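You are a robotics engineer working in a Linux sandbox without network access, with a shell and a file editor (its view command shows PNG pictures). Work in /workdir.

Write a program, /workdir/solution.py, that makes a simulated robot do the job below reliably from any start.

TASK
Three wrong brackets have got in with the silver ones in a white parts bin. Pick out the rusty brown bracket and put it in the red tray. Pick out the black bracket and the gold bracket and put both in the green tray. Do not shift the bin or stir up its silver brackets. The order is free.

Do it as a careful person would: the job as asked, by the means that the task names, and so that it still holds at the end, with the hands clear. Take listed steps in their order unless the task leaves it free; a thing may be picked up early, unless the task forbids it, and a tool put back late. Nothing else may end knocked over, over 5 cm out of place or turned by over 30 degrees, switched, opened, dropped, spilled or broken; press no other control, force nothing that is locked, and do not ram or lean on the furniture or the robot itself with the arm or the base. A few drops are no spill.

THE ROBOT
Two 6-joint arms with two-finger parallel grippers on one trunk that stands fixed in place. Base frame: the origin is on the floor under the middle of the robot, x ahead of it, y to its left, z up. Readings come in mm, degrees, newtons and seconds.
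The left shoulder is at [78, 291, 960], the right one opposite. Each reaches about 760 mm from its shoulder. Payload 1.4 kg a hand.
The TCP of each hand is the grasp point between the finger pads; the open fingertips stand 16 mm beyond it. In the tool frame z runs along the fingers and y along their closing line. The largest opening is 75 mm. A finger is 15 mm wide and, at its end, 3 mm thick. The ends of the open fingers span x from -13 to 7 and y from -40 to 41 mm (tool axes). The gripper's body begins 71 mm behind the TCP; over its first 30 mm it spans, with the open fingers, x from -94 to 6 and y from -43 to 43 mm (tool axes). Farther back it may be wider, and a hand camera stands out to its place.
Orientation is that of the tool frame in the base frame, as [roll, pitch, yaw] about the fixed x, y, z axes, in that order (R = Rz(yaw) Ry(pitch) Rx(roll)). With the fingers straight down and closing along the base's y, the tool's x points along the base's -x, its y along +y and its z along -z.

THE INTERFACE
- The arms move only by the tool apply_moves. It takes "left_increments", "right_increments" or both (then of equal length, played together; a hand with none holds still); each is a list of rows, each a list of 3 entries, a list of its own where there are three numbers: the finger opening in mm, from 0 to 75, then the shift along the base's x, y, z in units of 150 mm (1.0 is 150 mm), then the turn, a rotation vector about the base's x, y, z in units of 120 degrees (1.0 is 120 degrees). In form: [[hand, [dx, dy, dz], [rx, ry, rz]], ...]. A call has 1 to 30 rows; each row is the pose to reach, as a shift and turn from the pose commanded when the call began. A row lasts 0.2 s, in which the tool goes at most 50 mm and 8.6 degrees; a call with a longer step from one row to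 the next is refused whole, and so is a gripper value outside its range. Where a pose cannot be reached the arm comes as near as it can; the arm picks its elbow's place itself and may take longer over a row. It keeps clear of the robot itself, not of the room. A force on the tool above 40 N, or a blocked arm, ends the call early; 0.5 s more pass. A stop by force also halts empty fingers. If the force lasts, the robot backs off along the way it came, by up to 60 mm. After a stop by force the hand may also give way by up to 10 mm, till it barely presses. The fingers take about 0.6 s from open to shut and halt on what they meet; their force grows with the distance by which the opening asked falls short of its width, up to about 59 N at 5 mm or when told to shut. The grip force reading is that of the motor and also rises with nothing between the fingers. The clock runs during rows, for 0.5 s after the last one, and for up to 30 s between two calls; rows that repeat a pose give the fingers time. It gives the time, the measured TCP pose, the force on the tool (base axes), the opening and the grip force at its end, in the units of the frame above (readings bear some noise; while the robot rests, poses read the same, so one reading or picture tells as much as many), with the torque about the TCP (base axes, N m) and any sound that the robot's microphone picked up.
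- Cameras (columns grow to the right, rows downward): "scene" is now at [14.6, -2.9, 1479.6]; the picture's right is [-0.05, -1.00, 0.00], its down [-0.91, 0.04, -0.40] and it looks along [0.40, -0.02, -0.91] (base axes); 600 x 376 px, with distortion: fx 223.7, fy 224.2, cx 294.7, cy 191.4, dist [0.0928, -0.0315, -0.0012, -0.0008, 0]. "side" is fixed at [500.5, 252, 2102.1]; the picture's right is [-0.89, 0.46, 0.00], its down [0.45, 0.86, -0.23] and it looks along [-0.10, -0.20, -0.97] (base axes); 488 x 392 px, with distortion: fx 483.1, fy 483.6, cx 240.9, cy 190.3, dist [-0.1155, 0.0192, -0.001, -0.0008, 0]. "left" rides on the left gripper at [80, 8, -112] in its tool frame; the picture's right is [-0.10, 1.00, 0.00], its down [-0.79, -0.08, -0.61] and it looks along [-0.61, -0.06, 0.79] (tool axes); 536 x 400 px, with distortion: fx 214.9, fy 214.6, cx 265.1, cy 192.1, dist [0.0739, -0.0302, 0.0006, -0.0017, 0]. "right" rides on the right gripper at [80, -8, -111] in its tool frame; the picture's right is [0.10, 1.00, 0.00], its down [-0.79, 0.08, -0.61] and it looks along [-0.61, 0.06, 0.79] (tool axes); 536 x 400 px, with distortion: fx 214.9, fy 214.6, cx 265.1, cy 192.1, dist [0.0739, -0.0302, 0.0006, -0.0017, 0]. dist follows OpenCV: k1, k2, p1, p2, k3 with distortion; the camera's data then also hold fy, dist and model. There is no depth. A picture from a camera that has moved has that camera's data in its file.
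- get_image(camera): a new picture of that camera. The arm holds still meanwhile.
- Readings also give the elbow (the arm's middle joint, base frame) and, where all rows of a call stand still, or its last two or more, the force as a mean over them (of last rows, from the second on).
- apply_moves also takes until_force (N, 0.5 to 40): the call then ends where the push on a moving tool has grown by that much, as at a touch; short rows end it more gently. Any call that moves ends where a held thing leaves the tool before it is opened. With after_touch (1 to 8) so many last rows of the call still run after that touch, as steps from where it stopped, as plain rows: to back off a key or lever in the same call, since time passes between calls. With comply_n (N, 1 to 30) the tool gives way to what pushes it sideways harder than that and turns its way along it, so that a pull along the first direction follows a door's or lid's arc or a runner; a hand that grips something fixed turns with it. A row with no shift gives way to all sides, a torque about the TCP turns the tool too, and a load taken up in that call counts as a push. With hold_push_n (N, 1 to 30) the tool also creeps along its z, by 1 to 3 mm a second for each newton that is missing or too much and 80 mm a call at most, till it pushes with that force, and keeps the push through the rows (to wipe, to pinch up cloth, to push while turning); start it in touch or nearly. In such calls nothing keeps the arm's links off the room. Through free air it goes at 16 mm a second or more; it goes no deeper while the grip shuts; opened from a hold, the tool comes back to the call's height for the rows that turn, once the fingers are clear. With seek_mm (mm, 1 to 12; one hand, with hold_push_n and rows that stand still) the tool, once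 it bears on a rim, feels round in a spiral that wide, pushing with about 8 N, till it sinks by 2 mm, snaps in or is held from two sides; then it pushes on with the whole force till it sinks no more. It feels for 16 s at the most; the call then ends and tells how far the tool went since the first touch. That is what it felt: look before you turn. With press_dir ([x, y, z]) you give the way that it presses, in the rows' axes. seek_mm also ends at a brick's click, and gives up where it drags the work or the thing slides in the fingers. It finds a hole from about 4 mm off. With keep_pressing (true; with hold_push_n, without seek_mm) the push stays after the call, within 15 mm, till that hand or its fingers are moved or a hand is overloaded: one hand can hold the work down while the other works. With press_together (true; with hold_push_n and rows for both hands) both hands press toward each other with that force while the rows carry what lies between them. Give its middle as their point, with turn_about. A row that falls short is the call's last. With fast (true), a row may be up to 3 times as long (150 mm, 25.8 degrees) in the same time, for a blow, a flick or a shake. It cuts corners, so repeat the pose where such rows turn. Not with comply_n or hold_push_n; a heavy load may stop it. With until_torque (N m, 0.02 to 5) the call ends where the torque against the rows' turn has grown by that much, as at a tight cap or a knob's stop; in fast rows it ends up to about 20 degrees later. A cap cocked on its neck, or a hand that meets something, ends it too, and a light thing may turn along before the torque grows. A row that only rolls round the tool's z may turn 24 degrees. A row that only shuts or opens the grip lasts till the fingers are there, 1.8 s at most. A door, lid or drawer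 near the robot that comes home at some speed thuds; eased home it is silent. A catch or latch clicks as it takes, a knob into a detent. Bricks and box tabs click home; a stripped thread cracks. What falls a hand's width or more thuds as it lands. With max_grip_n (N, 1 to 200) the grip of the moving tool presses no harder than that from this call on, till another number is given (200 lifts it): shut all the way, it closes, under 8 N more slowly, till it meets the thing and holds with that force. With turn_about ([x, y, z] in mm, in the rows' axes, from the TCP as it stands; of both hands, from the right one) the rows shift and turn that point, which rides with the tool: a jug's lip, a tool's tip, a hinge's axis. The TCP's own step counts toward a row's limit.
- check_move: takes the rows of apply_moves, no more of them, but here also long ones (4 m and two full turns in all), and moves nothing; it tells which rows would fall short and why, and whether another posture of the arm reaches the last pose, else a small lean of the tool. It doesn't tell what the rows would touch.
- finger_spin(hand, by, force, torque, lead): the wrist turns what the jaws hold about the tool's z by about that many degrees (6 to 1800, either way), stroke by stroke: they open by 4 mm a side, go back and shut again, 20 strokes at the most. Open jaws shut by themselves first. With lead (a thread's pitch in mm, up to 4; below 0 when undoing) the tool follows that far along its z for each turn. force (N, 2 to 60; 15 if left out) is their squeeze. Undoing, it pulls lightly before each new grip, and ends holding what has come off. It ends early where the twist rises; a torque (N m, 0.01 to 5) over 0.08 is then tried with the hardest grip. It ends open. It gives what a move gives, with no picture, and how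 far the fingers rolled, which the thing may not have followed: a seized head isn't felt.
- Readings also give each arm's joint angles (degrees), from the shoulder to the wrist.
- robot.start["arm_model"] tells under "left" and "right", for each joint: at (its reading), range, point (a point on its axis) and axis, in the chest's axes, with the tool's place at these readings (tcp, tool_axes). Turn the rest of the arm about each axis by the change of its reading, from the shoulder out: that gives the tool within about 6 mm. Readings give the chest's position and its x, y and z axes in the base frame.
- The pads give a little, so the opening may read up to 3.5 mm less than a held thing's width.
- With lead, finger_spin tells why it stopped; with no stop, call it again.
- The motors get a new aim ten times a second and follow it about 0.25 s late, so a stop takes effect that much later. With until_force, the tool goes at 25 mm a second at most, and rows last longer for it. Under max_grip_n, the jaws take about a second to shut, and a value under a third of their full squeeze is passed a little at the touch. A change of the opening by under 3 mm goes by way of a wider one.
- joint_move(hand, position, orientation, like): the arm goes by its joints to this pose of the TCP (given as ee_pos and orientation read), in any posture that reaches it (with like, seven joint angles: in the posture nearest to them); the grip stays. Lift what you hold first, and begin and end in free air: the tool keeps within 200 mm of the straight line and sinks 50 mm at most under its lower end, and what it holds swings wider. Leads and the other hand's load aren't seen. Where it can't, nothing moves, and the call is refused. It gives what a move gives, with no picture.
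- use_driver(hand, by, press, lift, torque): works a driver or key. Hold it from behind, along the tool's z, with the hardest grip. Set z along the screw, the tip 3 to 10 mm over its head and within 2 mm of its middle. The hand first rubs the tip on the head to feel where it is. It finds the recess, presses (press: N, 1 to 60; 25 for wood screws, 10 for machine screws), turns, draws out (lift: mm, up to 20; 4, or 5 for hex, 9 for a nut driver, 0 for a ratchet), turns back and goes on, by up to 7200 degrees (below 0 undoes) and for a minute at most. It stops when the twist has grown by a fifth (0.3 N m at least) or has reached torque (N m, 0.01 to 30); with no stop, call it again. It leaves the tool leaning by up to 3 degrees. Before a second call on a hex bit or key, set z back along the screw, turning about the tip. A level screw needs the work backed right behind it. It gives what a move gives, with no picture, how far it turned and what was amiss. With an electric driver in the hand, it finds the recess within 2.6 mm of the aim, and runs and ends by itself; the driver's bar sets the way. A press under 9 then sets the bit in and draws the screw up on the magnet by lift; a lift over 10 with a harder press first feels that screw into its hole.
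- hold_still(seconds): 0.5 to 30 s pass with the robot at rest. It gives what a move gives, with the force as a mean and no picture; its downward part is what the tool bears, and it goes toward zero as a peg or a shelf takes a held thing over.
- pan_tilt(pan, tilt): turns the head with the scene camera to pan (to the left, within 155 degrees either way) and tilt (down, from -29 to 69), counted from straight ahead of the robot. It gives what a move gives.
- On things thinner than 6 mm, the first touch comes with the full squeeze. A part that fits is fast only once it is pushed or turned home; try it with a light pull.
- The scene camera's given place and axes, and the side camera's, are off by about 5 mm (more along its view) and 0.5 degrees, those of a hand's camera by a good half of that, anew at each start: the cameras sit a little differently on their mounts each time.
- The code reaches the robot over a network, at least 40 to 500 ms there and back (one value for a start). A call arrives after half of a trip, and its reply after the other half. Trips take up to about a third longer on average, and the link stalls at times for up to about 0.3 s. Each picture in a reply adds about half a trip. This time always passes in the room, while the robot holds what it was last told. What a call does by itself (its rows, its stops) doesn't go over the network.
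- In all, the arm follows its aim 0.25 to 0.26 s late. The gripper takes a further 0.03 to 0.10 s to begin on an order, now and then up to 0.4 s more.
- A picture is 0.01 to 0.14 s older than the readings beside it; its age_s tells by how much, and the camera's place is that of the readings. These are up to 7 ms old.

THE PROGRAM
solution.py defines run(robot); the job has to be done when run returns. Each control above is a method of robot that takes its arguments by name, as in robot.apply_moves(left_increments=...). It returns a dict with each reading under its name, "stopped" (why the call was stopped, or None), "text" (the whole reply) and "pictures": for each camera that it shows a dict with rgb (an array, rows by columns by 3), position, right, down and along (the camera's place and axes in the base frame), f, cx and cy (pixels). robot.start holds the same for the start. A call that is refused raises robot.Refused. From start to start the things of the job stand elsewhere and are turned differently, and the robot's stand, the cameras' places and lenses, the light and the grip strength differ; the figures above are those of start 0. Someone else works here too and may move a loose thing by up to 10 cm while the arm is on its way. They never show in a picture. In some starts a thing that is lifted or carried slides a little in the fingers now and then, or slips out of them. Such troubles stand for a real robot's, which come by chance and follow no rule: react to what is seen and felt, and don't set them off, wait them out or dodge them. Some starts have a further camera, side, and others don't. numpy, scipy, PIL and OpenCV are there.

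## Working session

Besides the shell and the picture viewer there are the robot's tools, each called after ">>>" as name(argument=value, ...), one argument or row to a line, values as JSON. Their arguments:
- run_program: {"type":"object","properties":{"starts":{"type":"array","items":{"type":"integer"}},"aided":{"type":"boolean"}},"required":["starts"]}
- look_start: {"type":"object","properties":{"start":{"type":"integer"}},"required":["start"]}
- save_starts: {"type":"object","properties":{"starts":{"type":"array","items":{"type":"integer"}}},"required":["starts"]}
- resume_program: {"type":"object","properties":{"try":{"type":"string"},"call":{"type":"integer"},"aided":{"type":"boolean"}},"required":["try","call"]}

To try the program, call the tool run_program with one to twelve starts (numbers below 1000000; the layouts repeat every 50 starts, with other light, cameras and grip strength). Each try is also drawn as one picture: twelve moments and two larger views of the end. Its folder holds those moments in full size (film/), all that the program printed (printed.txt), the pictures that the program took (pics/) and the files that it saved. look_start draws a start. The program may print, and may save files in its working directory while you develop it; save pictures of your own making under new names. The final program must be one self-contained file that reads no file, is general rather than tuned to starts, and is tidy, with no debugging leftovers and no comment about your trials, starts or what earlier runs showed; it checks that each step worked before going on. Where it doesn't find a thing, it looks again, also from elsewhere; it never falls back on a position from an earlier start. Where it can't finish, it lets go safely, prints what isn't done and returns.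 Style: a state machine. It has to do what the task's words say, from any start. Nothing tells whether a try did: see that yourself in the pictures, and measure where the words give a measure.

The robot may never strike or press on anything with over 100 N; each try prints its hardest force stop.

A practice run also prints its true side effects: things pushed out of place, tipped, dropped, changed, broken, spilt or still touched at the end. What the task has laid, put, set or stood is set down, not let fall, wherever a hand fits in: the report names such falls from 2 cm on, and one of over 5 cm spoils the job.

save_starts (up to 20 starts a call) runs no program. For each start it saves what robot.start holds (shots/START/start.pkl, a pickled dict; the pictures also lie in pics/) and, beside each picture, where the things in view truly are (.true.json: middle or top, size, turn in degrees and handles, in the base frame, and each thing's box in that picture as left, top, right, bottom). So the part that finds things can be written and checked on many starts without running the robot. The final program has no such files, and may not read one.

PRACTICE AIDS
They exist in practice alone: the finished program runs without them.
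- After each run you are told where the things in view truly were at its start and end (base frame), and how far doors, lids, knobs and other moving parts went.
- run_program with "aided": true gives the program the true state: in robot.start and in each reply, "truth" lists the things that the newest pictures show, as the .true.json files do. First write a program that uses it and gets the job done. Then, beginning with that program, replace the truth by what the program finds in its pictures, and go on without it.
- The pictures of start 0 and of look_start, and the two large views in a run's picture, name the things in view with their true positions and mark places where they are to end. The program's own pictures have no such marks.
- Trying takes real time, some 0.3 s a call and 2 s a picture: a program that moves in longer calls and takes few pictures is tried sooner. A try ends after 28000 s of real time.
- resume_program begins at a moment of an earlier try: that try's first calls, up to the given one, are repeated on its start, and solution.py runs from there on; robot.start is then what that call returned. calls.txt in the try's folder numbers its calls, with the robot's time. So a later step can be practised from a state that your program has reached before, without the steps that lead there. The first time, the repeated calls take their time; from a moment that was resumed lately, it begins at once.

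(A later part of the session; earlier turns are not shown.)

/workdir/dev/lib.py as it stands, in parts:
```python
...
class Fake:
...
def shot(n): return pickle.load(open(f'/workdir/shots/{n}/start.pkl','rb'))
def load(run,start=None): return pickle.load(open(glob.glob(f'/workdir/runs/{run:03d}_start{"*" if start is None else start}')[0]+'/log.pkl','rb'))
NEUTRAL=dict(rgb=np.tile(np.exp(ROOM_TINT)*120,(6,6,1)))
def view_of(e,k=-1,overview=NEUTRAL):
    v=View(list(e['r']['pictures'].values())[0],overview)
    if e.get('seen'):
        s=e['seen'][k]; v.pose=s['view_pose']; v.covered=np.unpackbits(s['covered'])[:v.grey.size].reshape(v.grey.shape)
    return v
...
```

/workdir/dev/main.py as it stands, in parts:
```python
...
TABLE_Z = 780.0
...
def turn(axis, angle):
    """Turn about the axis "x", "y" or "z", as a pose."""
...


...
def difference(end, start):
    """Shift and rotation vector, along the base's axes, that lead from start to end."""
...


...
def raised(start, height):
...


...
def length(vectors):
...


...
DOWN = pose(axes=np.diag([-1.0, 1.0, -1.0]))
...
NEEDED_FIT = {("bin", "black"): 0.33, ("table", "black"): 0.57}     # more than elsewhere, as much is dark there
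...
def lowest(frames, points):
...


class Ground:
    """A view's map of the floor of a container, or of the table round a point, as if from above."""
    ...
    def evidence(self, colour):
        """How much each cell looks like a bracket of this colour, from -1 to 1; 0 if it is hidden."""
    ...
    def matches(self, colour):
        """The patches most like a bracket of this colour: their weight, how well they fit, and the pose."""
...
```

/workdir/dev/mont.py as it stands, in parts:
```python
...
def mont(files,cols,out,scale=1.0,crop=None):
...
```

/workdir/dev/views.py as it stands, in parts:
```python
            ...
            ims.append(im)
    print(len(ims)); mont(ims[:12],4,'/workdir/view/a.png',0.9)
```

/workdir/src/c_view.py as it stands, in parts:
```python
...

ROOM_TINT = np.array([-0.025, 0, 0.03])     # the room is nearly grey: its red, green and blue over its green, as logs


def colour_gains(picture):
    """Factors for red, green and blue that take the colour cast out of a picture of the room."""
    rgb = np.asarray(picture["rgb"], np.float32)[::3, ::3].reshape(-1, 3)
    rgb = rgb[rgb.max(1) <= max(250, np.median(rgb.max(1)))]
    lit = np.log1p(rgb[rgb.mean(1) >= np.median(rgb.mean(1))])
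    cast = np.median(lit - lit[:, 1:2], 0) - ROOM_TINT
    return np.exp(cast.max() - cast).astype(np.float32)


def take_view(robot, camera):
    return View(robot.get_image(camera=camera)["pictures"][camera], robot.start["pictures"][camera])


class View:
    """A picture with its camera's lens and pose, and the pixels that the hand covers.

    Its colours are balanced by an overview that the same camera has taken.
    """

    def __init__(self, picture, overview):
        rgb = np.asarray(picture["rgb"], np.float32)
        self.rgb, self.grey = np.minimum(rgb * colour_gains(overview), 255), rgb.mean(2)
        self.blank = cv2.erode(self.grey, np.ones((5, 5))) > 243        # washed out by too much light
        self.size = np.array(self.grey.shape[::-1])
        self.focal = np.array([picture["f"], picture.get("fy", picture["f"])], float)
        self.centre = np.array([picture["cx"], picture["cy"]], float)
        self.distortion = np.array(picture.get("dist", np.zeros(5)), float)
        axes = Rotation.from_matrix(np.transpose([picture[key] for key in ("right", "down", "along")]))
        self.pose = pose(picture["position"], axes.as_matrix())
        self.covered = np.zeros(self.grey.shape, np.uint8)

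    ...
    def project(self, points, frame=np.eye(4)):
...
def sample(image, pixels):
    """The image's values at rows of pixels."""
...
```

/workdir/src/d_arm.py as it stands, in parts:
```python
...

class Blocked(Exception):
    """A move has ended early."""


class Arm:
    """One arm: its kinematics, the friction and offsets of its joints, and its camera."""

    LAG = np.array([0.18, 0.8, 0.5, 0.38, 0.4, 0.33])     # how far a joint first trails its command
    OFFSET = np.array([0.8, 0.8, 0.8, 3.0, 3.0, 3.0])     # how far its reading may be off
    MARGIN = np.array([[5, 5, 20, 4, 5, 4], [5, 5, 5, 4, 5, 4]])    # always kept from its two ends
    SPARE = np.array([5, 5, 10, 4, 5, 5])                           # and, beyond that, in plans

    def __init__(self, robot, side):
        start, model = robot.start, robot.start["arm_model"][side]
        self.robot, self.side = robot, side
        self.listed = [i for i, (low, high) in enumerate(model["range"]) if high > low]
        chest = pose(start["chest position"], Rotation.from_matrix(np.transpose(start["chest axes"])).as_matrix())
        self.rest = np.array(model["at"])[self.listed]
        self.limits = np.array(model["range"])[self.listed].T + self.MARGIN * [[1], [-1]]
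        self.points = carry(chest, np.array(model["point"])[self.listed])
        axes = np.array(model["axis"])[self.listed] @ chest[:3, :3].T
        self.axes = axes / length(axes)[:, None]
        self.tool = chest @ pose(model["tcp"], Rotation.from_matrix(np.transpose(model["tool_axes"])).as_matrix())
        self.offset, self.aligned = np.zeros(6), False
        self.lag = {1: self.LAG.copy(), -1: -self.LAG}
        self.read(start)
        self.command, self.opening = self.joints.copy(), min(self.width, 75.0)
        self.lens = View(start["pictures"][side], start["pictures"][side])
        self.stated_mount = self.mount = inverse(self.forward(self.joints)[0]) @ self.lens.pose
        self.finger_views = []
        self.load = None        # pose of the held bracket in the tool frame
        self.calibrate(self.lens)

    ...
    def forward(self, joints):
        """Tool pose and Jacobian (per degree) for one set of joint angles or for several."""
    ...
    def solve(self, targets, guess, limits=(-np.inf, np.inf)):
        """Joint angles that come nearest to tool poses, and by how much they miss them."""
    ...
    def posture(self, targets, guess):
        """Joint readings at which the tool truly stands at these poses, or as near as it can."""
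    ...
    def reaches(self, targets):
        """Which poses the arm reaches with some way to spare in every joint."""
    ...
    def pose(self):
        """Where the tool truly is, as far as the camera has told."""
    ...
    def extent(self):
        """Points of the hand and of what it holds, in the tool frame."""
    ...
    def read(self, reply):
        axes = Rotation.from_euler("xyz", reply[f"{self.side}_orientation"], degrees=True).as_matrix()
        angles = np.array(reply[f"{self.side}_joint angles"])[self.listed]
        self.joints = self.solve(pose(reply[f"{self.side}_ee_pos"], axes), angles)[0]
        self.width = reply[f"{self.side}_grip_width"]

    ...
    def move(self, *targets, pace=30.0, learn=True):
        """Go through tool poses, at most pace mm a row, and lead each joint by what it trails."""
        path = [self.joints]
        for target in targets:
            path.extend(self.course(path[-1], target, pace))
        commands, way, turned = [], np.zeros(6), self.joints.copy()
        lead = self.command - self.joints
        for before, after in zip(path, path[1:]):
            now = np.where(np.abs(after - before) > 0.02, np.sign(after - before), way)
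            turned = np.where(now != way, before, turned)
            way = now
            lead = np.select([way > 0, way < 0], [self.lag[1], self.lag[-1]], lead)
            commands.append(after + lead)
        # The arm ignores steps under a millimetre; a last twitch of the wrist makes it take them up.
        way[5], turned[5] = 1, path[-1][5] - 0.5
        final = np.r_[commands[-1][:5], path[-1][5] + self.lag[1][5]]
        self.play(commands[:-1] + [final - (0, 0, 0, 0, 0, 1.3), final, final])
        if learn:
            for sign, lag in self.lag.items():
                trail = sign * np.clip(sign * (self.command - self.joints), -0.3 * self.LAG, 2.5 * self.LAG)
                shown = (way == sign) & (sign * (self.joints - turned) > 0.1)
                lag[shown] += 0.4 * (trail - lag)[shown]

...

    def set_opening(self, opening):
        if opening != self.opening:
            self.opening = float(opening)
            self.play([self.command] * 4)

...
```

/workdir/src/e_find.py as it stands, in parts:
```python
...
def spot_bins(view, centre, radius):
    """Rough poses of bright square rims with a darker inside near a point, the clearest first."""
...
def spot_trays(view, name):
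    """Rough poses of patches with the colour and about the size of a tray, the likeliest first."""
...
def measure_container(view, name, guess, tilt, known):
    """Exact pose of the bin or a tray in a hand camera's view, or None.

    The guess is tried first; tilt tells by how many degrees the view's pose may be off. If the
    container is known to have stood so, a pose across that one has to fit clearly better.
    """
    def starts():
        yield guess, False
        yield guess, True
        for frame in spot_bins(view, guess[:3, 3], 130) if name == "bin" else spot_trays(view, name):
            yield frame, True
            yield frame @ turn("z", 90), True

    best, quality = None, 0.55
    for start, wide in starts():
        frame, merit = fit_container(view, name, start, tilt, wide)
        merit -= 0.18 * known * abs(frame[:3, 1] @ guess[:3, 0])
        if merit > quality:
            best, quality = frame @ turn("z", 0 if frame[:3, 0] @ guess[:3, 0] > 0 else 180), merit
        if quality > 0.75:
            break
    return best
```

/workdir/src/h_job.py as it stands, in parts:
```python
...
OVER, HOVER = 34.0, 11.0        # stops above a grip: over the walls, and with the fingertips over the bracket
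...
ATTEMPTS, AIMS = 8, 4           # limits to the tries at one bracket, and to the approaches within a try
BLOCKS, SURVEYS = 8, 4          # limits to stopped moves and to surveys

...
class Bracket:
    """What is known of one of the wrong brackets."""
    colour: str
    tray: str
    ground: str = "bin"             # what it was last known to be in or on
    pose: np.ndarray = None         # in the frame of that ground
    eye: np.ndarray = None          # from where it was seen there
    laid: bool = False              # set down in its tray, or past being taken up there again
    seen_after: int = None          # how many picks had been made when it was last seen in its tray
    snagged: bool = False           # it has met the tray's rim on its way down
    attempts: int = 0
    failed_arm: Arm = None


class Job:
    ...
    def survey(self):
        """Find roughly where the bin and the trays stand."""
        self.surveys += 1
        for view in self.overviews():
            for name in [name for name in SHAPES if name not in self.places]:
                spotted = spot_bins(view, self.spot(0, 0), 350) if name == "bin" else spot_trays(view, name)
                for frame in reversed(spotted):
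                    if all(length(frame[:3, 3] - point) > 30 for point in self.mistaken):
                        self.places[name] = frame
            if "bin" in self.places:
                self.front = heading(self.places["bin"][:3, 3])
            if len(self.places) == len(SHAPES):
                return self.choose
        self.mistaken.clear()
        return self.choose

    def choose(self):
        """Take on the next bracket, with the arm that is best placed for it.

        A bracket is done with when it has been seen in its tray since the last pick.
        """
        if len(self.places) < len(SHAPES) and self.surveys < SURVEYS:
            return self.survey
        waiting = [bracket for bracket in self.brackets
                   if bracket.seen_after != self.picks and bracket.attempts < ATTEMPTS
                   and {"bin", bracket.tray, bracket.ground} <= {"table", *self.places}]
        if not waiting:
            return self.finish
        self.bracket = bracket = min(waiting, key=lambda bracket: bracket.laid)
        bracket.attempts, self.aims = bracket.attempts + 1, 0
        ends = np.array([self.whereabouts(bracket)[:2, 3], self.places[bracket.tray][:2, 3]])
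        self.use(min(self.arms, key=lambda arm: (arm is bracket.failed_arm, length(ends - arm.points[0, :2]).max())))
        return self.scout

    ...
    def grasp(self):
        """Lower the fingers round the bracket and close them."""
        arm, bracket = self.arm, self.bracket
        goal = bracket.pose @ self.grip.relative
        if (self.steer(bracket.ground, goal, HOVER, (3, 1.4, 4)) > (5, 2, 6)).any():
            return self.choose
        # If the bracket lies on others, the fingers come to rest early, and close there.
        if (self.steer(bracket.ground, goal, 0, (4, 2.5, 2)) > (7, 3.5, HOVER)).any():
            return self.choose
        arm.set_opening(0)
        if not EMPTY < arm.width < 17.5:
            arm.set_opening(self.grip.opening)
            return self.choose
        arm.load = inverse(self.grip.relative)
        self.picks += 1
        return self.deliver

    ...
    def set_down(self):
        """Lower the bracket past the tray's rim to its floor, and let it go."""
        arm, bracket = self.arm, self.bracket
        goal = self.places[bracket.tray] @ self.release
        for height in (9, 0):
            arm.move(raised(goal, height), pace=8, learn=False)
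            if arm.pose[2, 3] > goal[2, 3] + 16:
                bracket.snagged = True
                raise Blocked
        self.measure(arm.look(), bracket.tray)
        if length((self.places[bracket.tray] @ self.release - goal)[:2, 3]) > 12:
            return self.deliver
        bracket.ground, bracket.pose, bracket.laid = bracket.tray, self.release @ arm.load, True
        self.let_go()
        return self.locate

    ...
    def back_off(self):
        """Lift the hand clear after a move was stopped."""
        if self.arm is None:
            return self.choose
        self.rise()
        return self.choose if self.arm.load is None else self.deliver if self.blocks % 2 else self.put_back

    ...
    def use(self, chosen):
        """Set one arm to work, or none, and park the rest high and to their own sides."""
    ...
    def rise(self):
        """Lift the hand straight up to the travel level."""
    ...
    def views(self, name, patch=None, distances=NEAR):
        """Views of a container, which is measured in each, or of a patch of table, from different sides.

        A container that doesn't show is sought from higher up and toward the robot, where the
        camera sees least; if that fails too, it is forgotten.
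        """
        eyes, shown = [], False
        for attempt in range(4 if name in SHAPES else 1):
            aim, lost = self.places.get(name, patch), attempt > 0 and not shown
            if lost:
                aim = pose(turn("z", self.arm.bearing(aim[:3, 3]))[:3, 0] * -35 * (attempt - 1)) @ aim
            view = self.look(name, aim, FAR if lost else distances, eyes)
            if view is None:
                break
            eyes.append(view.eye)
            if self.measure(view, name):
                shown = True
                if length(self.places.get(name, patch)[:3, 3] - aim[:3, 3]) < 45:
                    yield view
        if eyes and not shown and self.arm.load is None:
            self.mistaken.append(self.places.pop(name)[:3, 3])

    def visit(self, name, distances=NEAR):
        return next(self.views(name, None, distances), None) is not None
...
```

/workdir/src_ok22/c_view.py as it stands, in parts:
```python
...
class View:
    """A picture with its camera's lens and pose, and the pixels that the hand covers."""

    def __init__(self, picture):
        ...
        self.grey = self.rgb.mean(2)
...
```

```bash
cd /workdir/dev; export OMP_NUM_THREADS=1 OPENBLAS_NUM_THREADS=1; cat > wb2.py <<'E'
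from lib import *
O=pickle.load(open('wba.pkl','rb'))+pickle.load(open('wbb.pkl','rb'))
print(len(O),sorted({o['id'][:2] for o in O}))
from collections import defaultdict
T=defaultdict(list); F=defaultdict(list)
for o in O:
    need=NEEDED_FIT.get((o['g'],o['c']),.25)
    if o['r']!=95: continue
    best=[max([m for m in ms if m[1]>need],key=lambda m:m[0],default=None) for ms in o['m']]
    ref=max([b for b in best if b is not None],key=lambda m:m[1],default=None)
    near=lambda m: ref is not None and length(m[2][:2,3]-ref[2][:2,3])<12
    t=[max([m[1] for m in ms if near(m)],default=0) for ms in o['m']]; f=[max([m[1] for m in ms if not near(m)],default=-1) for ms in o['m']]
    if ref is not None: T[o['g'],o['c']].append((*t,o['id']))
    F[o['g'],o['c']].append((*f,o['id']))
    if (best[0] is None)!=(best[1] is None) or (ref is not None and length(best[0][2][:2,3]-best[1][2][:2,3])>4): print('DIFF',o['id'],o['g'],o['c'],o['asked'],np.array(t),[None if b is None else b[2][:2,3].round() for b in best])
for k in sorted(F):
    t=np.array([x[:2] for x in T[k]]).reshape(-1,2); f=np.array([x[:2] for x in F[k]])
    print(k,len(t),'true p0/5/50',*([np.percentile(t[:,j],[0,5,50]) for j in (0,1)] if len(t) else []),'false p95/100',*[np.percentile(f[:,j],[95,100]) for j in (0,1)],F[k][f[:,1].argmax()][2])
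E
python wb2.py
```

```text
741 [(19, 78), (19, 86), (19, 88), (19, 90), (19, 91), (19, 92), (19, 93), (19, 95), (19, 96), (19, 97), (19, 98), (19, 99), (23, 100), (23, 101), (23, 102), (23, 103), (23, 104), (23, 105), (25, 116), (28, 215), (28, 233)]
DIFF (25, 116, 12) bin rusty True [0.00 0.65] [None, array([-24.00,  28.00])]
DIFF (25, 116, 12) bin gold True [-0.00  0.82] [None, array([-24.00, -27.00])]
DIFF (25, 116, 12) bin black True [0.65 0.00] [array([-26.00,  27.00]), array([-24.00,  -2.00])]
DIFF (25, 116, 14) bin rusty True [0.00 0.64] [None, array([-24.00,  27.00])]
DIFF (25, 116, 14) bin gold True [0.09 0.90] [None, array([-24.00, -27.00])]
DIFF (25, 116, 14) bin black True [0.57 0.00] [array([-28.00,  27.00]), None]
DIFF (25, 116, 16) bin rusty True [0.00 0.53] [None, array([-24.00,  28.00])]
DIFF (25, 116, 16) bin gold True [0.00 0.91] [None, array([-24.00, -27.00])]
DIFF (25, 116, 16) bin black True [0.80 0.00] [array([-24.00,  26.00]), None]
DIFF (25, 116, 18) bin rusty True [0.00 0.41] [None, array([-24.00,  28.00])]
DIFF (25, 116, 18) bin gold True [0.00 0.62] [None, array([-24.00, -27.00])]
DIFF (23, 102, 58) green gold True [0.26 0.19] [array([-20.00,  -2.00]), None]
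('bin', 'black') 73 true p0/5/50 [0.57 0.63 0.77] [0.00 0.57 0.77] false p95/100 [0.08 0.26] [0.13 0.36] (25, 116, 12)
('bin', 'gold') 46 true p0/5/50 [-0.00  0.03  0.84] [0.62 0.79 0.86] false p95/100 [-1.00 -1.00] [-1.00 -1.00] (25, 116, 12)
('bin', 'rusty') 25 true p0/5/50 [0.00 0.00 0.72] [0.41 0.55 0.77] false p95/100 [-1.00 -1.00] [-1.00  0.37] (25, 116, 18)
('green', 'black') 25 true p0/5/50 [0.27 0.30 0.57] [0.25 0.28 0.58] false p95/100 [0.10 0.22] [0.05 0.09] (23, 103, 61)
('green', 'gold') 42 true p0/5/50 [0.26 0.42 0.82] [0.19 0.61 0.78] false p95/100 [0.06 0.20] [0.02 0.16] (23, 102, 80)
('green', 'rusty') 0 true p0/5/50 false p95/100 [0.00 0.00] [0.00 0.00] (19, 98, 79)
('red', 'black') 0 true p0/5/50 false p95/100 [0.07 0.25] [0.00 0.00] (28, 233, 80)
('red', 'gold') 0 true p0/5/50 false p95/100 [0.00 0.00] [0.00 0.00] (28, 233, 80)
('red', 'rusty') 42 true p0/5/50 [0.50 0.55 0.74] [0.52 0.61 0.77] false p95/100 [0.00 0.00] [0.00 0.00] (23, 104, 91)
('table', 'black') 0 true p0/5/50 false p95/100 [0.00 0.00] [0.32 0.45] (25, 116, 28)
('table', 'gold') 0 true p0/5/50 false p95/100 [0.00 0.00] [0.05 0.07] (25, 116, 22)
('table', 'rusty') 0 true p0/5/50 false p95/100 [0.00 0.00] [0.00 0.00] (25, 116, 32)
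```

```bash
cd /workdir/dev; export OMP_NUM_THREADS=1 OPENBLAS_NUM_THREADS=1; cat > wb3.py <<'E'
from lib import *
ims=[]
for spec in sys.argv[1:]:
    run,st,i,c=spec.split(':'); L=load(int(run),int(st)); e=L[int(i)]; cam=list(e['r']['pictures'])[0]
    v=view_of(e,overview=L[0]['r']['pictures'][cam]); G=Ground(v,*e['ground']); px=v.project(G.cells,e['ground'][1])
    rgb=np.clip(sample(v.rgb,px),0,255); rgb=(255*(rgb/255)**.7).astype(np.uint8)[...,::-1]
    g=lambda x:cv2.cvtColor(np.clip(x*127+128,0,255).astype(np.uint8),cv2.COLOR_GRAY2BGR)
    s=np.s_[35:-35,30:-30]; med=np.median(G.tints[:,G.seen&G.floor],1)
    im=np.hstack([rgb[s],g(G.evidence(c))[s],g(G.tints[0]*2)[s],g(G.tints[1]*2)[s],g(G.tints[2]-med[2])[s]]); cv2.putText(im,spec,(2,10),0,.4,(0,0,255),1); ims.append(im)
    print(spec,colour_gains(L[0]['r']['pictures'][cam]),med,[(round(m[1],2),m[2][:2,3].round()) for m in G.matches(c)])
mont(ims,1,'/workdir/view/a.png',1.5)
E
python wb3.py 25:116:12:black 25:116:14:black 25:116:16:black 23:102:58:gold
```

```text
25:116:12:black [1.64 1.20 1.00] [-0.06 -0.12  4.07] [(np.float32(0.36), array([-24.00,  -2.00])), (np.float32(0.28), array([-22.00,  -2.00]))]
25:116:14:black [1.64 1.20 1.00] [-0.06 -0.11  4.04] [(np.float32(0.33), array([-24.00,  -0.00])), (np.float32(0.28), array([-23.00,  -0.00]))]
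25:116:16:black [1.64 1.20 1.00] [-0.02 -0.14  4.19] [(np.float32(-0.3), array([-15.00,   3.00])), (np.float32(-0.02), array([-36.00,  42.00])), (np.float32(-0.26), array([-12.00,  14.00]))]
23:102:58:gold [1.00 1.01 1.03] [-0.35 -0.30  4.62] [(np.float32(0.19), array([-20.00,  -2.00])), (np.float32(0.02), array([-22.00,   7.00]))]
```

View /workdir/view/a.png

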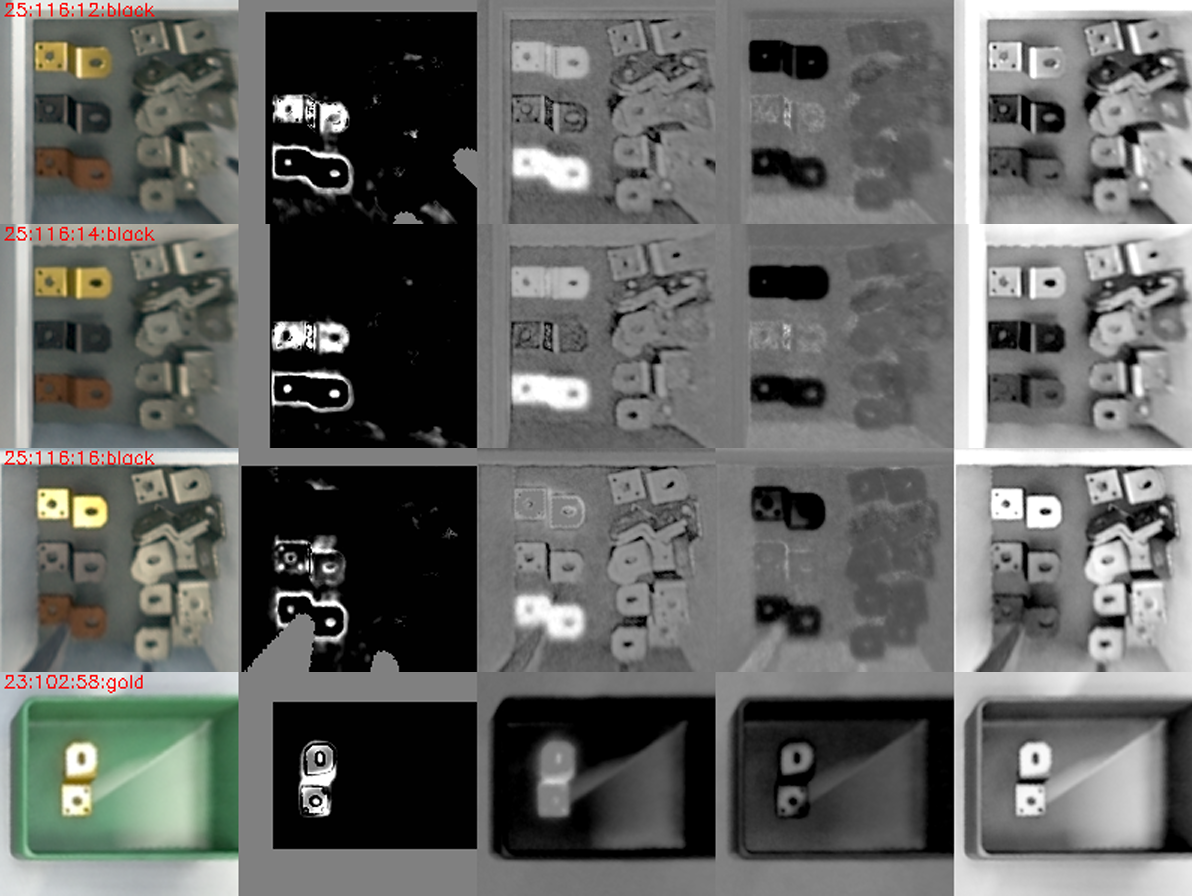

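```bash
cd /workdir/dev; export OMP_NUM_THREADS=1 OPENBLAS_NUM_THREADS=1; cat > wb4.py <<'E'
from lib import *
for spec in sys.argv[1:]:
    run,st,i,x,y=spec.split(':'); L=load(int(run),int(st)); e=L[int(i)]; cam=list(e['r']['pictures'])[0]
    v=view_of(e,overview=L[0]['r']['pictures'][cam]); G=Ground(v,*e['ground'])
    m=(np.abs(G.cells[...,0]-float(x))<14)&(np.abs(G.cells[...,1]-float(y))<5); med=np.median(G.tints[:,G.seen&G.floor],1)
    px=v.project(G.cells,e['ground'][1]); raw=sample(np.asarray(e['r']['pictures'][cam]['rgb'],np.float32),px)
    print(spec,'floor',med,'raw',np.median(raw[m],0),'raw floor',np.median(raw[G.seen&G.floor],0),*[np.percentile(t[m],[10,50,90]) for t in G.tints-[[[0]],[[0]],[[med[2]]]]])
E
python wb4.py 25:116:12:-24:-2 25:116:14:-24:0 25:116:16:-24:0; python - <<'E'
from lib import *
O=pickle.load(open('wba.pkl','rb'))+pickle.load(open('wbb.pkl','rb'))
import subprocess
specs=[]; seen=set()
for o in O:
    if o['g']=='bin' and o['c']=='black' and o['r']==95 and o['m'][1] and o['id'][:2] not in seen:
        m=max(o['m'][1],key=lambda m:m[1])
        if m[1]>.5: seen.add(o['id'][:2]); specs.append('%d:%d:%d:%.0f:%.0f'%(*o['id'],*m[2][:2,3]))
print(subprocess.run(['python','wb4.py']+specs,capture_output=True,text=True).stdout)
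E
```

```text
25:116:12:-24:-2 floor [-0.06 -0.12  4.07] raw [13.63 20.81 24.57] raw floor [33.29 46.90 48.08] [-0.26 -0.09  0.07] [-0.09 -0.03  0.05] [-1.77 -0.67 -0.06]
25:116:14:-24:0 floor [-0.06 -0.11  4.04] raw [10.24 16.77 19.58] raw floor [32.25 45.35 47.62] [-0.25 -0.13  0.01] [-0.08 -0.02  0.06] [-1.78 -0.83 -0.34]
25:116:16:-24:0 floor [-0.02 -0.14  4.19] raw [42.50 54.69 59.87] raw floor [37.47 53.29 57.15] [-0.19  0.06  0.09] [-0.10 -0.08 -0.01] [-0.78  0.07  0.26]
25:116:60:-24:-0 floor [-0.03 -0.10  4.31] raw [31.44 32.17 32.84] raw floor [70.71 70.96 64.10] [-0.07 -0.04 -0.01] [-0.05  0.01  0.04] [-1.80 -0.66 -0.34]
28:215:11:-24:-0 floor [-0.03 -0.10  4.24] raw [27.03 28.40 27.90] raw floor [66.96 66.09 57.46] [-0.11 -0.05 -0.01] [-0.07 -0.00  0.03] [-1.65 -0.71 -0.41]
28:233:13:-24:-0 floor [ 0.01 -0.14  4.04] raw [23.95 22.78 20.30] raw floor [54.60 53.06 45.35] [0.00 0.05 0.10] [-0.14 -0.09 -0.05] [-1.88 -0.69 -0.34]
23:100:12:-24:-0 floor [ 0.02 -0.14  4.30] raw [40.20 37.85 35.19] raw floor [70.21 69.99 59.68] [0.02 0.08 0.13] [-0.10 -0.07 -0.05] [-1.56 -0.51 -0.09]
23:101:11:-24:-0 floor [ 0.03 -0.16  3.96] raw [23.47 21.55 17.38] raw floor [50.56 48.89 39.18] [0.03 0.11 0.19] [-0.21 -0.12 -0.07] [-1.70 -0.66 -0.02]
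23:102:11:-24:-0 floor [-0.00 -0.12  4.04] raw [19.81 19.01 16.84] raw floor [53.86 53.59 44.63] [-0.01  0.05  0.10] [-0.13 -0.08 -0.04] [-1.85 -0.83 -0.34]
23:103:11:-24:0 floor [ 0.01 -0.14  4.10] raw [26.59 25.10 24.27] raw floor [54.58 54.57 48.54] [-0.00  0.06  0.11] [-0.11 -0.07 -0.03] [-1.73 -0.62  0.05]
23:104:12:-24:-0 floor [ 0.02 -0.14  4.02] raw [20.73 19.44 17.57] raw floor [53.77 52.07 44.03] [0.01 0.07 0.11] [-0.13 -0.08 -0.05] [-1.60 -0.79 -0.29]
23:105:11:-24:-0 floor [-0.01 -0.14  4.14] raw [27.22 27.02 26.69] raw floor [54.72 56.87 50.27] [-0.02  0.03  0.07] [-0.09 -0.06 -0.04] [-1.27 -0.60 -0.08]
19:78:21:-24:-1 floor [-0.02 -0.09  4.25] raw [46.66 44.42 42.58] raw floor [68.06 66.34 60.45] [0.00 0.04 0.06] [-0.05 -0.03 -0.01] [-0.71 -0.32 -0.22]
19:86:11:-24:-0 floor [ 0.01 -0.14  4.05] raw [19.58 19.26 17.42] raw floor [52.04 53.51 45.39] [-0.01  0.05  0.10] [-0.12 -0.07 -0.04] [-1.74 -0.82 -0.22]
19:88:11:-24:-0 floor [ 0.00 -0.12  4.30] raw [27.31 28.02 28.31] raw floor [63.01 66.28 61.14] [-0.03  0.02  0.05] [-0.07 -0.04  0.00] [-1.68 -0.72 -0.37]
19:90:12:-24:-0 floor [ 0.01 -0.14  4.28] raw [30.76 29.95 26.70] raw floor [69.33 69.47 58.00] [-0.00  0.07  0.10] [-0.16 -0.10 -0.06] [-1.61 -0.71  0.01]
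19:91:11:-24:-0 floor [ 0.00 -0.15  3.94] raw [16.37 15.03 13.14] raw floor [49.37 47.67 38.06] [-0.03  0.06  0.12] [-0.18 -0.10 -0.04] [-1.76 -0.90 -0.01]
19:92:12:-24:-0 floor [ 0.02 -0.15  4.00] raw [21.13 19.97 17.46] raw floor [50.92 50.03 41.68] [-0.01  0.08  0.13] [-0.16 -0.10 -0.06] [-1.75 -0.74  0.02]
19:93:12:-24:-0 floor [ 0.00 -0.14  4.05] raw [24.40 24.02 22.56] raw floor [51.16 52.83 45.26] [-0.01  0.05  0.10] [-0.13 -0.08 -0.05] [-1.79 -0.63 -0.08]
19:95:11:-24:-0 floor [ 0.00 -0.15  4.11] raw [34.31 32.82 31.17] raw floor [55.95 56.49 49.72] [-0.01  0.06  0.10] [-0.10 -0.07 -0.04] [-1.19 -0.44 -0.06]
19:96:12:-24:-0 floor [ 0.01 -0.15  4.05] raw [19.86 18.50 15.63] raw floor [55.03 54.15 43.28] [0.01 0.08 0.13] [-0.16 -0.11 -0.07] [-1.35 -0.87 -0.26]
19:97:11:-24:-0 floor [ 0.02 -0.16  4.00] raw [25.30 22.93 19.63] raw floor [54.07 51.67 41.54] [0.01 0.09 0.14] [-0.21 -0.11 -0.08] [-1.58 -0.65 -0.03]
19:98:11:-25:-0 floor [ 0.01 -0.13  4.19] raw [28.02 28.18 27.09] raw floor [59.34 60.88 53.14] [-0.01  0.05  0.09] [-0.09 -0.05 -0.02] [-1.92 -0.64 -0.14]
19:99:11:-24:-0 floor [-0.01 -0.12  4.19] raw [21.02 21.37 21.59] raw floor [55.61 58.70 54.04] [-0.03  0.04  0.08] [-0.08 -0.05  0.00] [-1.88 -0.83 -0.27]
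```

```bash
cd /workdir; cat > dev/ed.py <<'E'
def sub(path, old, new, count=1):
    s=open(path).read(); assert s.count(old)==count, (path, old, s.count(old)); open(path,'w').write(s.replace(old,new))
E
PYTHONPATH=dev python - <<'E'
from ed import sub
s=open('src/c_view.py').read()
a=s.index('ROOM_TINT ='); b=s.index('def take_view')
s=s[:a]+'''ROOM_TINT = np.array([-0.025, 0, 0.03])     # the room is nearly grey: its red, green and blue over its green, as logs
TOE = 14.0      # with this added, pixel values go with a power of the light


def balanced(rgb, overview):
    """A picture's colours without the cast that its camera shows in an overview of the room."""
    room = np.asarray(overview["rgb"], np.float32)[::3, ::3].reshape(-1, 3)
    room = room[room.max(1) <= max(250, np.percentile(room.max(1), 5))]
    lit = np.log(room[room.mean(1) >= np.median(room.mean(1))] + TOE)
    cast = np.median(lit - lit[:, 1:2], 0) - ROOM_TINT
    return np.minimum((rgb + TOE) * np.exp(cast.max() - cast) - TOE, 255).astype(np.float32)


'''+s[b:]
open('src/c_view.py','w').write(s)
sub('src/c_view.py','np.minimum(rgb * colour_gains(overview), 255), rgb.mean(2)','balanced(rgb, overview), rgb.mean(2)')
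sub('src/c_view.py','''    """A picture with its camera's lens and pose, and the pixels that the hand covers.

    Its colours are balanced by an overview that the same camera has taken.
    """
''','''    """A picture with its camera's lens and pose, and the pixels that the hand covers."""
''')
sub('dev/lib.py','np.exp(ROOM_TINT)*120','np.exp(ROOM_TINT)*120-TOE')
sub('dev/wb3.py',"colour_gains(L[0]['r']['pictures'][cam]),","")
E
cd dev;  export OMP_NUM_THREADS=1 OPENBLAS_NUM_THREADS=1; python wb3.py 25:116:12:black 25:116:14:black 25:116:16:black 25:116:18:rusty 23:102:58:gold;  python wb4.py 25:116:12:-24:-2 25:116:14:-24:0 28:215:11:-24:0
```

```text
25:116:12:black [ 0.00 -0.15  4.10] [(np.float32(0.65), array([-24.00,  -0.00])), (np.float32(0.5), array([-21.00,  -0.00])), (np.float32(0.03), array([-14.00,  10.00]))]
25:116:14:black [-0.00 -0.13  4.08] [(np.float32(0.72), array([-24.00,  -0.00])), (np.float32(0.65), array([-23.00,  -0.00]))]
25:116:16:black [ 0.01 -0.16  4.22] [(np.float32(-0.04), array([-18.00,   3.00])), (np.float32(0.04), array([-19.00,  12.00])), (np.float32(-0.02), array([-32.00,  46.00]))]
25:116:18:rusty [ 0.01 -0.15  4.04] [(np.float32(0.47), array([-24.00,  28.00])), (np.float32(0.42), array([-12.00,  30.00]))]
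23:102:58:gold [-0.35 -0.29  4.62] [(np.float32(0.17), array([-20.00,  -2.00])), (np.float32(0.01), array([-22.00,   7.00]))]
25:116:12:-24:-2 floor [ 0.00 -0.15  4.10] raw [13.63 20.81 24.57] raw floor [33.29 46.90 48.08] [-0.02  0.07  0.15] [-0.14 -0.09 -0.05] [-1.54 -0.62 -0.06]
25:116:14:-24:0 floor [-0.00 -0.13  4.08] raw [10.24 16.77 19.58] raw floor [32.25 45.35 47.62] [-0.01  0.05  0.17] [-0.15 -0.10 -0.05] [-1.53 -0.75 -0.32]
28:215:11:-24:0 floor [-0.03 -0.09  4.24] raw [27.03 28.40 27.90] raw floor [66.96 66.09 57.46] [-0.11 -0.05 -0.01] [-0.05  0.01  0.04] [-1.64 -0.71 -0.41]
```

```bash
cd /workdir; PYTHONPATH=dev python - <<'E'
from ed import sub
# arms
sub('src/d_arm.py','''class Blocked(Exception):
    """A move has ended early."""
''','''class Blocked(Exception):
    """A move has ended early, or far from its goal."""
''')
sub('src/d_arm.py','''    MARGIN = np.array([[5, 5, 20, 4, 5, 4], [5, 5, 5, 4, 5, 4]])    # always kept from its two ends
    SPARE = np.array([5, 5, 10, 4, 5, 5])                           # and, beyond that, in plans
''','''    MARGIN = np.array([[5, 5, 32, 4, 5, 4], [5, 5, 5, 12, 5, 4]])   # always kept from its two ends
    SPARE = np.array([5, 5, 6, 3, 5, 5])                            # and, beyond that, in plans
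''')
sub('src/d_arm.py','''        self.stated_mount = self.mount''','''        self.dazzled = self.lens.blank.mean() > 0.15
        self.stated_mount = self.mount''')
sub('src/d_arm.py','''        axes = Rotation.from_euler("xyz", reply[f"{self.side}_orientation"], degrees=True).as_matrix()
        angles = np.array(reply[f"{self.side}_joint angles"])[self.listed]
        self.joints = self.solve(pose(reply[f"{self.side}_ee_pos"], axes), angles)[0]
''','''        self.readings = [reply[f"{self.side}_{name}"] for name in ("ee_pos", "orientation", "joint angles")]
        position, orientation, angles = self.readings
        axes = Rotation.from_euler("xyz", orientation, degrees=True).as_matrix()
        self.joints = self.solve(pose(position, axes), np.array(angles)[self.listed])[0]
''')
sub('src/d_arm.py','''final, final])
        if learn:''','''final, final])
        if length(difference(*self.forward(np.array([self.joints, path[-1]]))[0])[:3]) > 18:
            self.settle()
            raise Blocked
        if learn:''')
sub('src/d_arm.py','''    def set_opening(self, opening):''','''    def settle(self):
        """Command the pose that the arm has come to, as rows count from the commanded pose."""
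        (position, orientation, angles), joints = self.readings, self.joints
        with contextlib.suppress(self.robot.Refused):
            self.read(self.robot.joint_move(hand=self.side, position=position, orientation=orientation, like=angles))
            self.command = joints

    def set_opening(self, opening):''')
# containers
sub('src/e_find.py','''    The guess is tried first; tilt tells by how many degrees the view's pose may be off. If the
    container is known to have stood so, a pose across that one has to fit clearly better.
    """
    def starts():
        yield guess, False
        yield guess, True
        for frame in spot_bins(view, guess[:3, 3], 130) if name == "bin" else spot_trays(view, name):
            yield frame, True
            yield frame @ turn("z", 90), True

    best, quality = None, 0.55
''','''    The guess is tried first; tilt tells by how many degrees the view's pose may be off. If the
    container is known to have stood so, a pose across that one has to fit clearly better, and
    edges that are washed out aren't missed.
    """
    def starts():
        yield guess, False
        yield guess, True
        yield guess @ turn("z", 90), True
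        for frame in spot_bins(view, guess[:3, 3], 130) if name == "bin" else spot_trays(view, name):
            yield frame, True
            yield frame @ turn("z", 90), True

    view.covered |= view.blank & known
    best, quality = None, 0.55
''')
sub('src/e_find.py','if quality > 0.75:','if known and quality > 0.75:')
# job
sub('src/h_job.py','BLOCKS, SURVEYS = 8, 4 ','BLOCKS, SURVEYS = 8, 6 ')
sub('src/h_job.py','''if all(length(frame[:3, 3] - point) > 30 for point in self.mistaken):''','''if sum(length(frame[:3, 3] - point) < 30 for point in self.mistaken) < len(self.arms):''')
sub('src/h_job.py','''        self.use(min(self.arms, key=lambda arm: (arm is bracket.failed_arm, length(ends - arm.points[0, :2]).max())))
''','''        self.use(min(self.arms, key=lambda arm: (arm is bracket.failed_arm, arm.dazzled,
                                                 length(ends - arm.points[0, :2]).max())))
''')
sub('src/h_job.py','''(5, 2, 6)).any():
            return self.choose''','''(5, 2, 6)).any():
            return self.back_off''')
sub('src/h_job.py','''(7, 3.5, HOVER)).any():
            return self.choose''','''(7, 3.5, HOVER)).any():
            return self.back_off''')
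sub('src/h_job.py','''        for height in (9, 0):
            arm.move(raised(goal, height), pace=8, learn=False)
            if arm.pose[2, 3] > goal[2, 3] + 16:
                bracket.snagged = True
                raise Blocked
''','''        bracket.snagged = True
        for height in (9, 0):
            arm.move(raised(goal, height), pace=8, learn=False)
            if arm.pose[2, 3] > goal[2, 3] + 16:
                raise Blocked
        bracket.snagged = False
''')
sub('src/h_job.py','''    snagged: bool = False           # it has met the tray's rim on its way down
''','''    snagged: bool = False           # it has begun its way down past the tray's rim, and not come through
''')
sub('src/h_job.py','''        """Lift the hand clear after a move was stopped."""
        if self.arm is None:
            return self.choose
        self.rise()
''','''        """Lift the hand clear after a move has gone amiss; the other arm gets the next try."""
        if self.arm is None or self.bracket is None:
            return self.choose
        self.bracket.failed_arm = self.arm
        self.rise()
        self.arm.settle()
''')
sub('src/h_job.py','''            self.mistaken.append(self.places.pop(name)[:3, 3])
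''','''            self.mistaken.append(self.places.pop(name)[:3, 3])
            self.measured.discard(name)
''')
E
cd dev; export OMP_NUM_THREADS=1 OPENBLAS_NUM_THREADS=1; cat > t30.py <<'E'
from lib import *
from PIL import Image
R=Fake(shot(0)); arm=Arm(R,'left'); print(arm.limits)
for r in (220,250):
  for lean in (0,10,15,20):
    rest = pose((*arm.points[0, :2], TABLE_Z + 240)) @ turn("z", 10) @ pose((r, 0, 0)) @ turn('y',-lean)@ DOWN
    print(r,lean,arm.solve(rest,arm.rest)[0],arm.posture(rest,arm.rest),arm.reaches(rest[None]),lowest(rest,arm.extent()))
files=pickle.load(open('files.pkl','rb'))
b=sorted(((cv2.erode(np.asarray(Image.open(f).convert('RGB'),np.float32).mean(2),np.ones((5,5)))>243).mean(),k) for k,f in files.items() if k[1] in('left','right'))
print([(round(float(x),3),k) for x,k in b[-8:]])
E
python t30.py; ls ../shots | sort -n | tr '\n' ' '
```

```text
[[-143.00  -83.00   34.00  -84.00    7.00 -114.00]
 [ 168.00  113.00  170.00   76.00  173.00  114.00]]
220 0 [-10.02  -1.24  96.76  84.48  90.00  -0.01] [-10.02  -8.38 104.41  76.00  90.00  -0.01] [False] 1004.0
220 10 [-10.02 -10.21 103.87  76.34  90.00  -0.01] [-10.02 -10.50 104.18  76.00  90.00  -0.01] [False] 1003.0275387081361
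220 15 [-10.02 -14.79 107.58  72.21  90.00  -0.01] [-10.02 -14.79 107.58  72.21  90.00  -0.01] [ True] 1002.7334534636573
220 20 [-10.02 -19.43 111.37  68.05  89.99  -0.01] [-10.02 -19.43 111.37  68.05  89.99  -0.01] [ True] 1002.5707770641458
250 0 [-10.02   5.32  89.95  84.73  90.00  -0.01] [-10.02  -1.79  98.17  76.00  90.00  -0.01] [False] 1004.0
250 10 [-10.02  -3.78  98.27  75.51  90.00  -0.01] [-10.02  -3.78  98.27  75.51  90.00  -0.01] [False] 1003.0275387081361
250 15 [-10.02  -8.38 102.53  70.84  90.00  -0.01] [-10.02  -8.38 102.53  70.84  90.00  -0.01] [ True] 1002.7334534636573
250 20 [-10.02 -13.00 106.85  66.14  90.00  -0.01] [-10.02 -13.00 106.85  66.14  90.00  -0.01] [ True] 1002.5707770641458
[(0.01, (228, 'left')), (0.01, (21, 'left')), (0.015, (3, 'left')), (0.017, (30, 'left')), (0.019, (83, 'left')), (0.065, (233, 'left')), (0.097, (11, 'left')), (0.324, (210, 'right'))]
0 1 2 3 4 5 6 7 8 9 10 11 12 13 14 15 16 17 18 19 20 21 22 23 24 25 26 27 28 29 30 31 32 33 34 35 36 37 38 39 40 41 42 43 44 45 46 47 48 49 50 51 52 53 54 55 56 57 58 59 200 201 202 203 204 205 206 207 208 209 210 211 212 213 214 215 216 217 218 219 220 221 222 223 224 225 226 227 228 229 230 231 232 233 234 235 236 237 238 239 
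```

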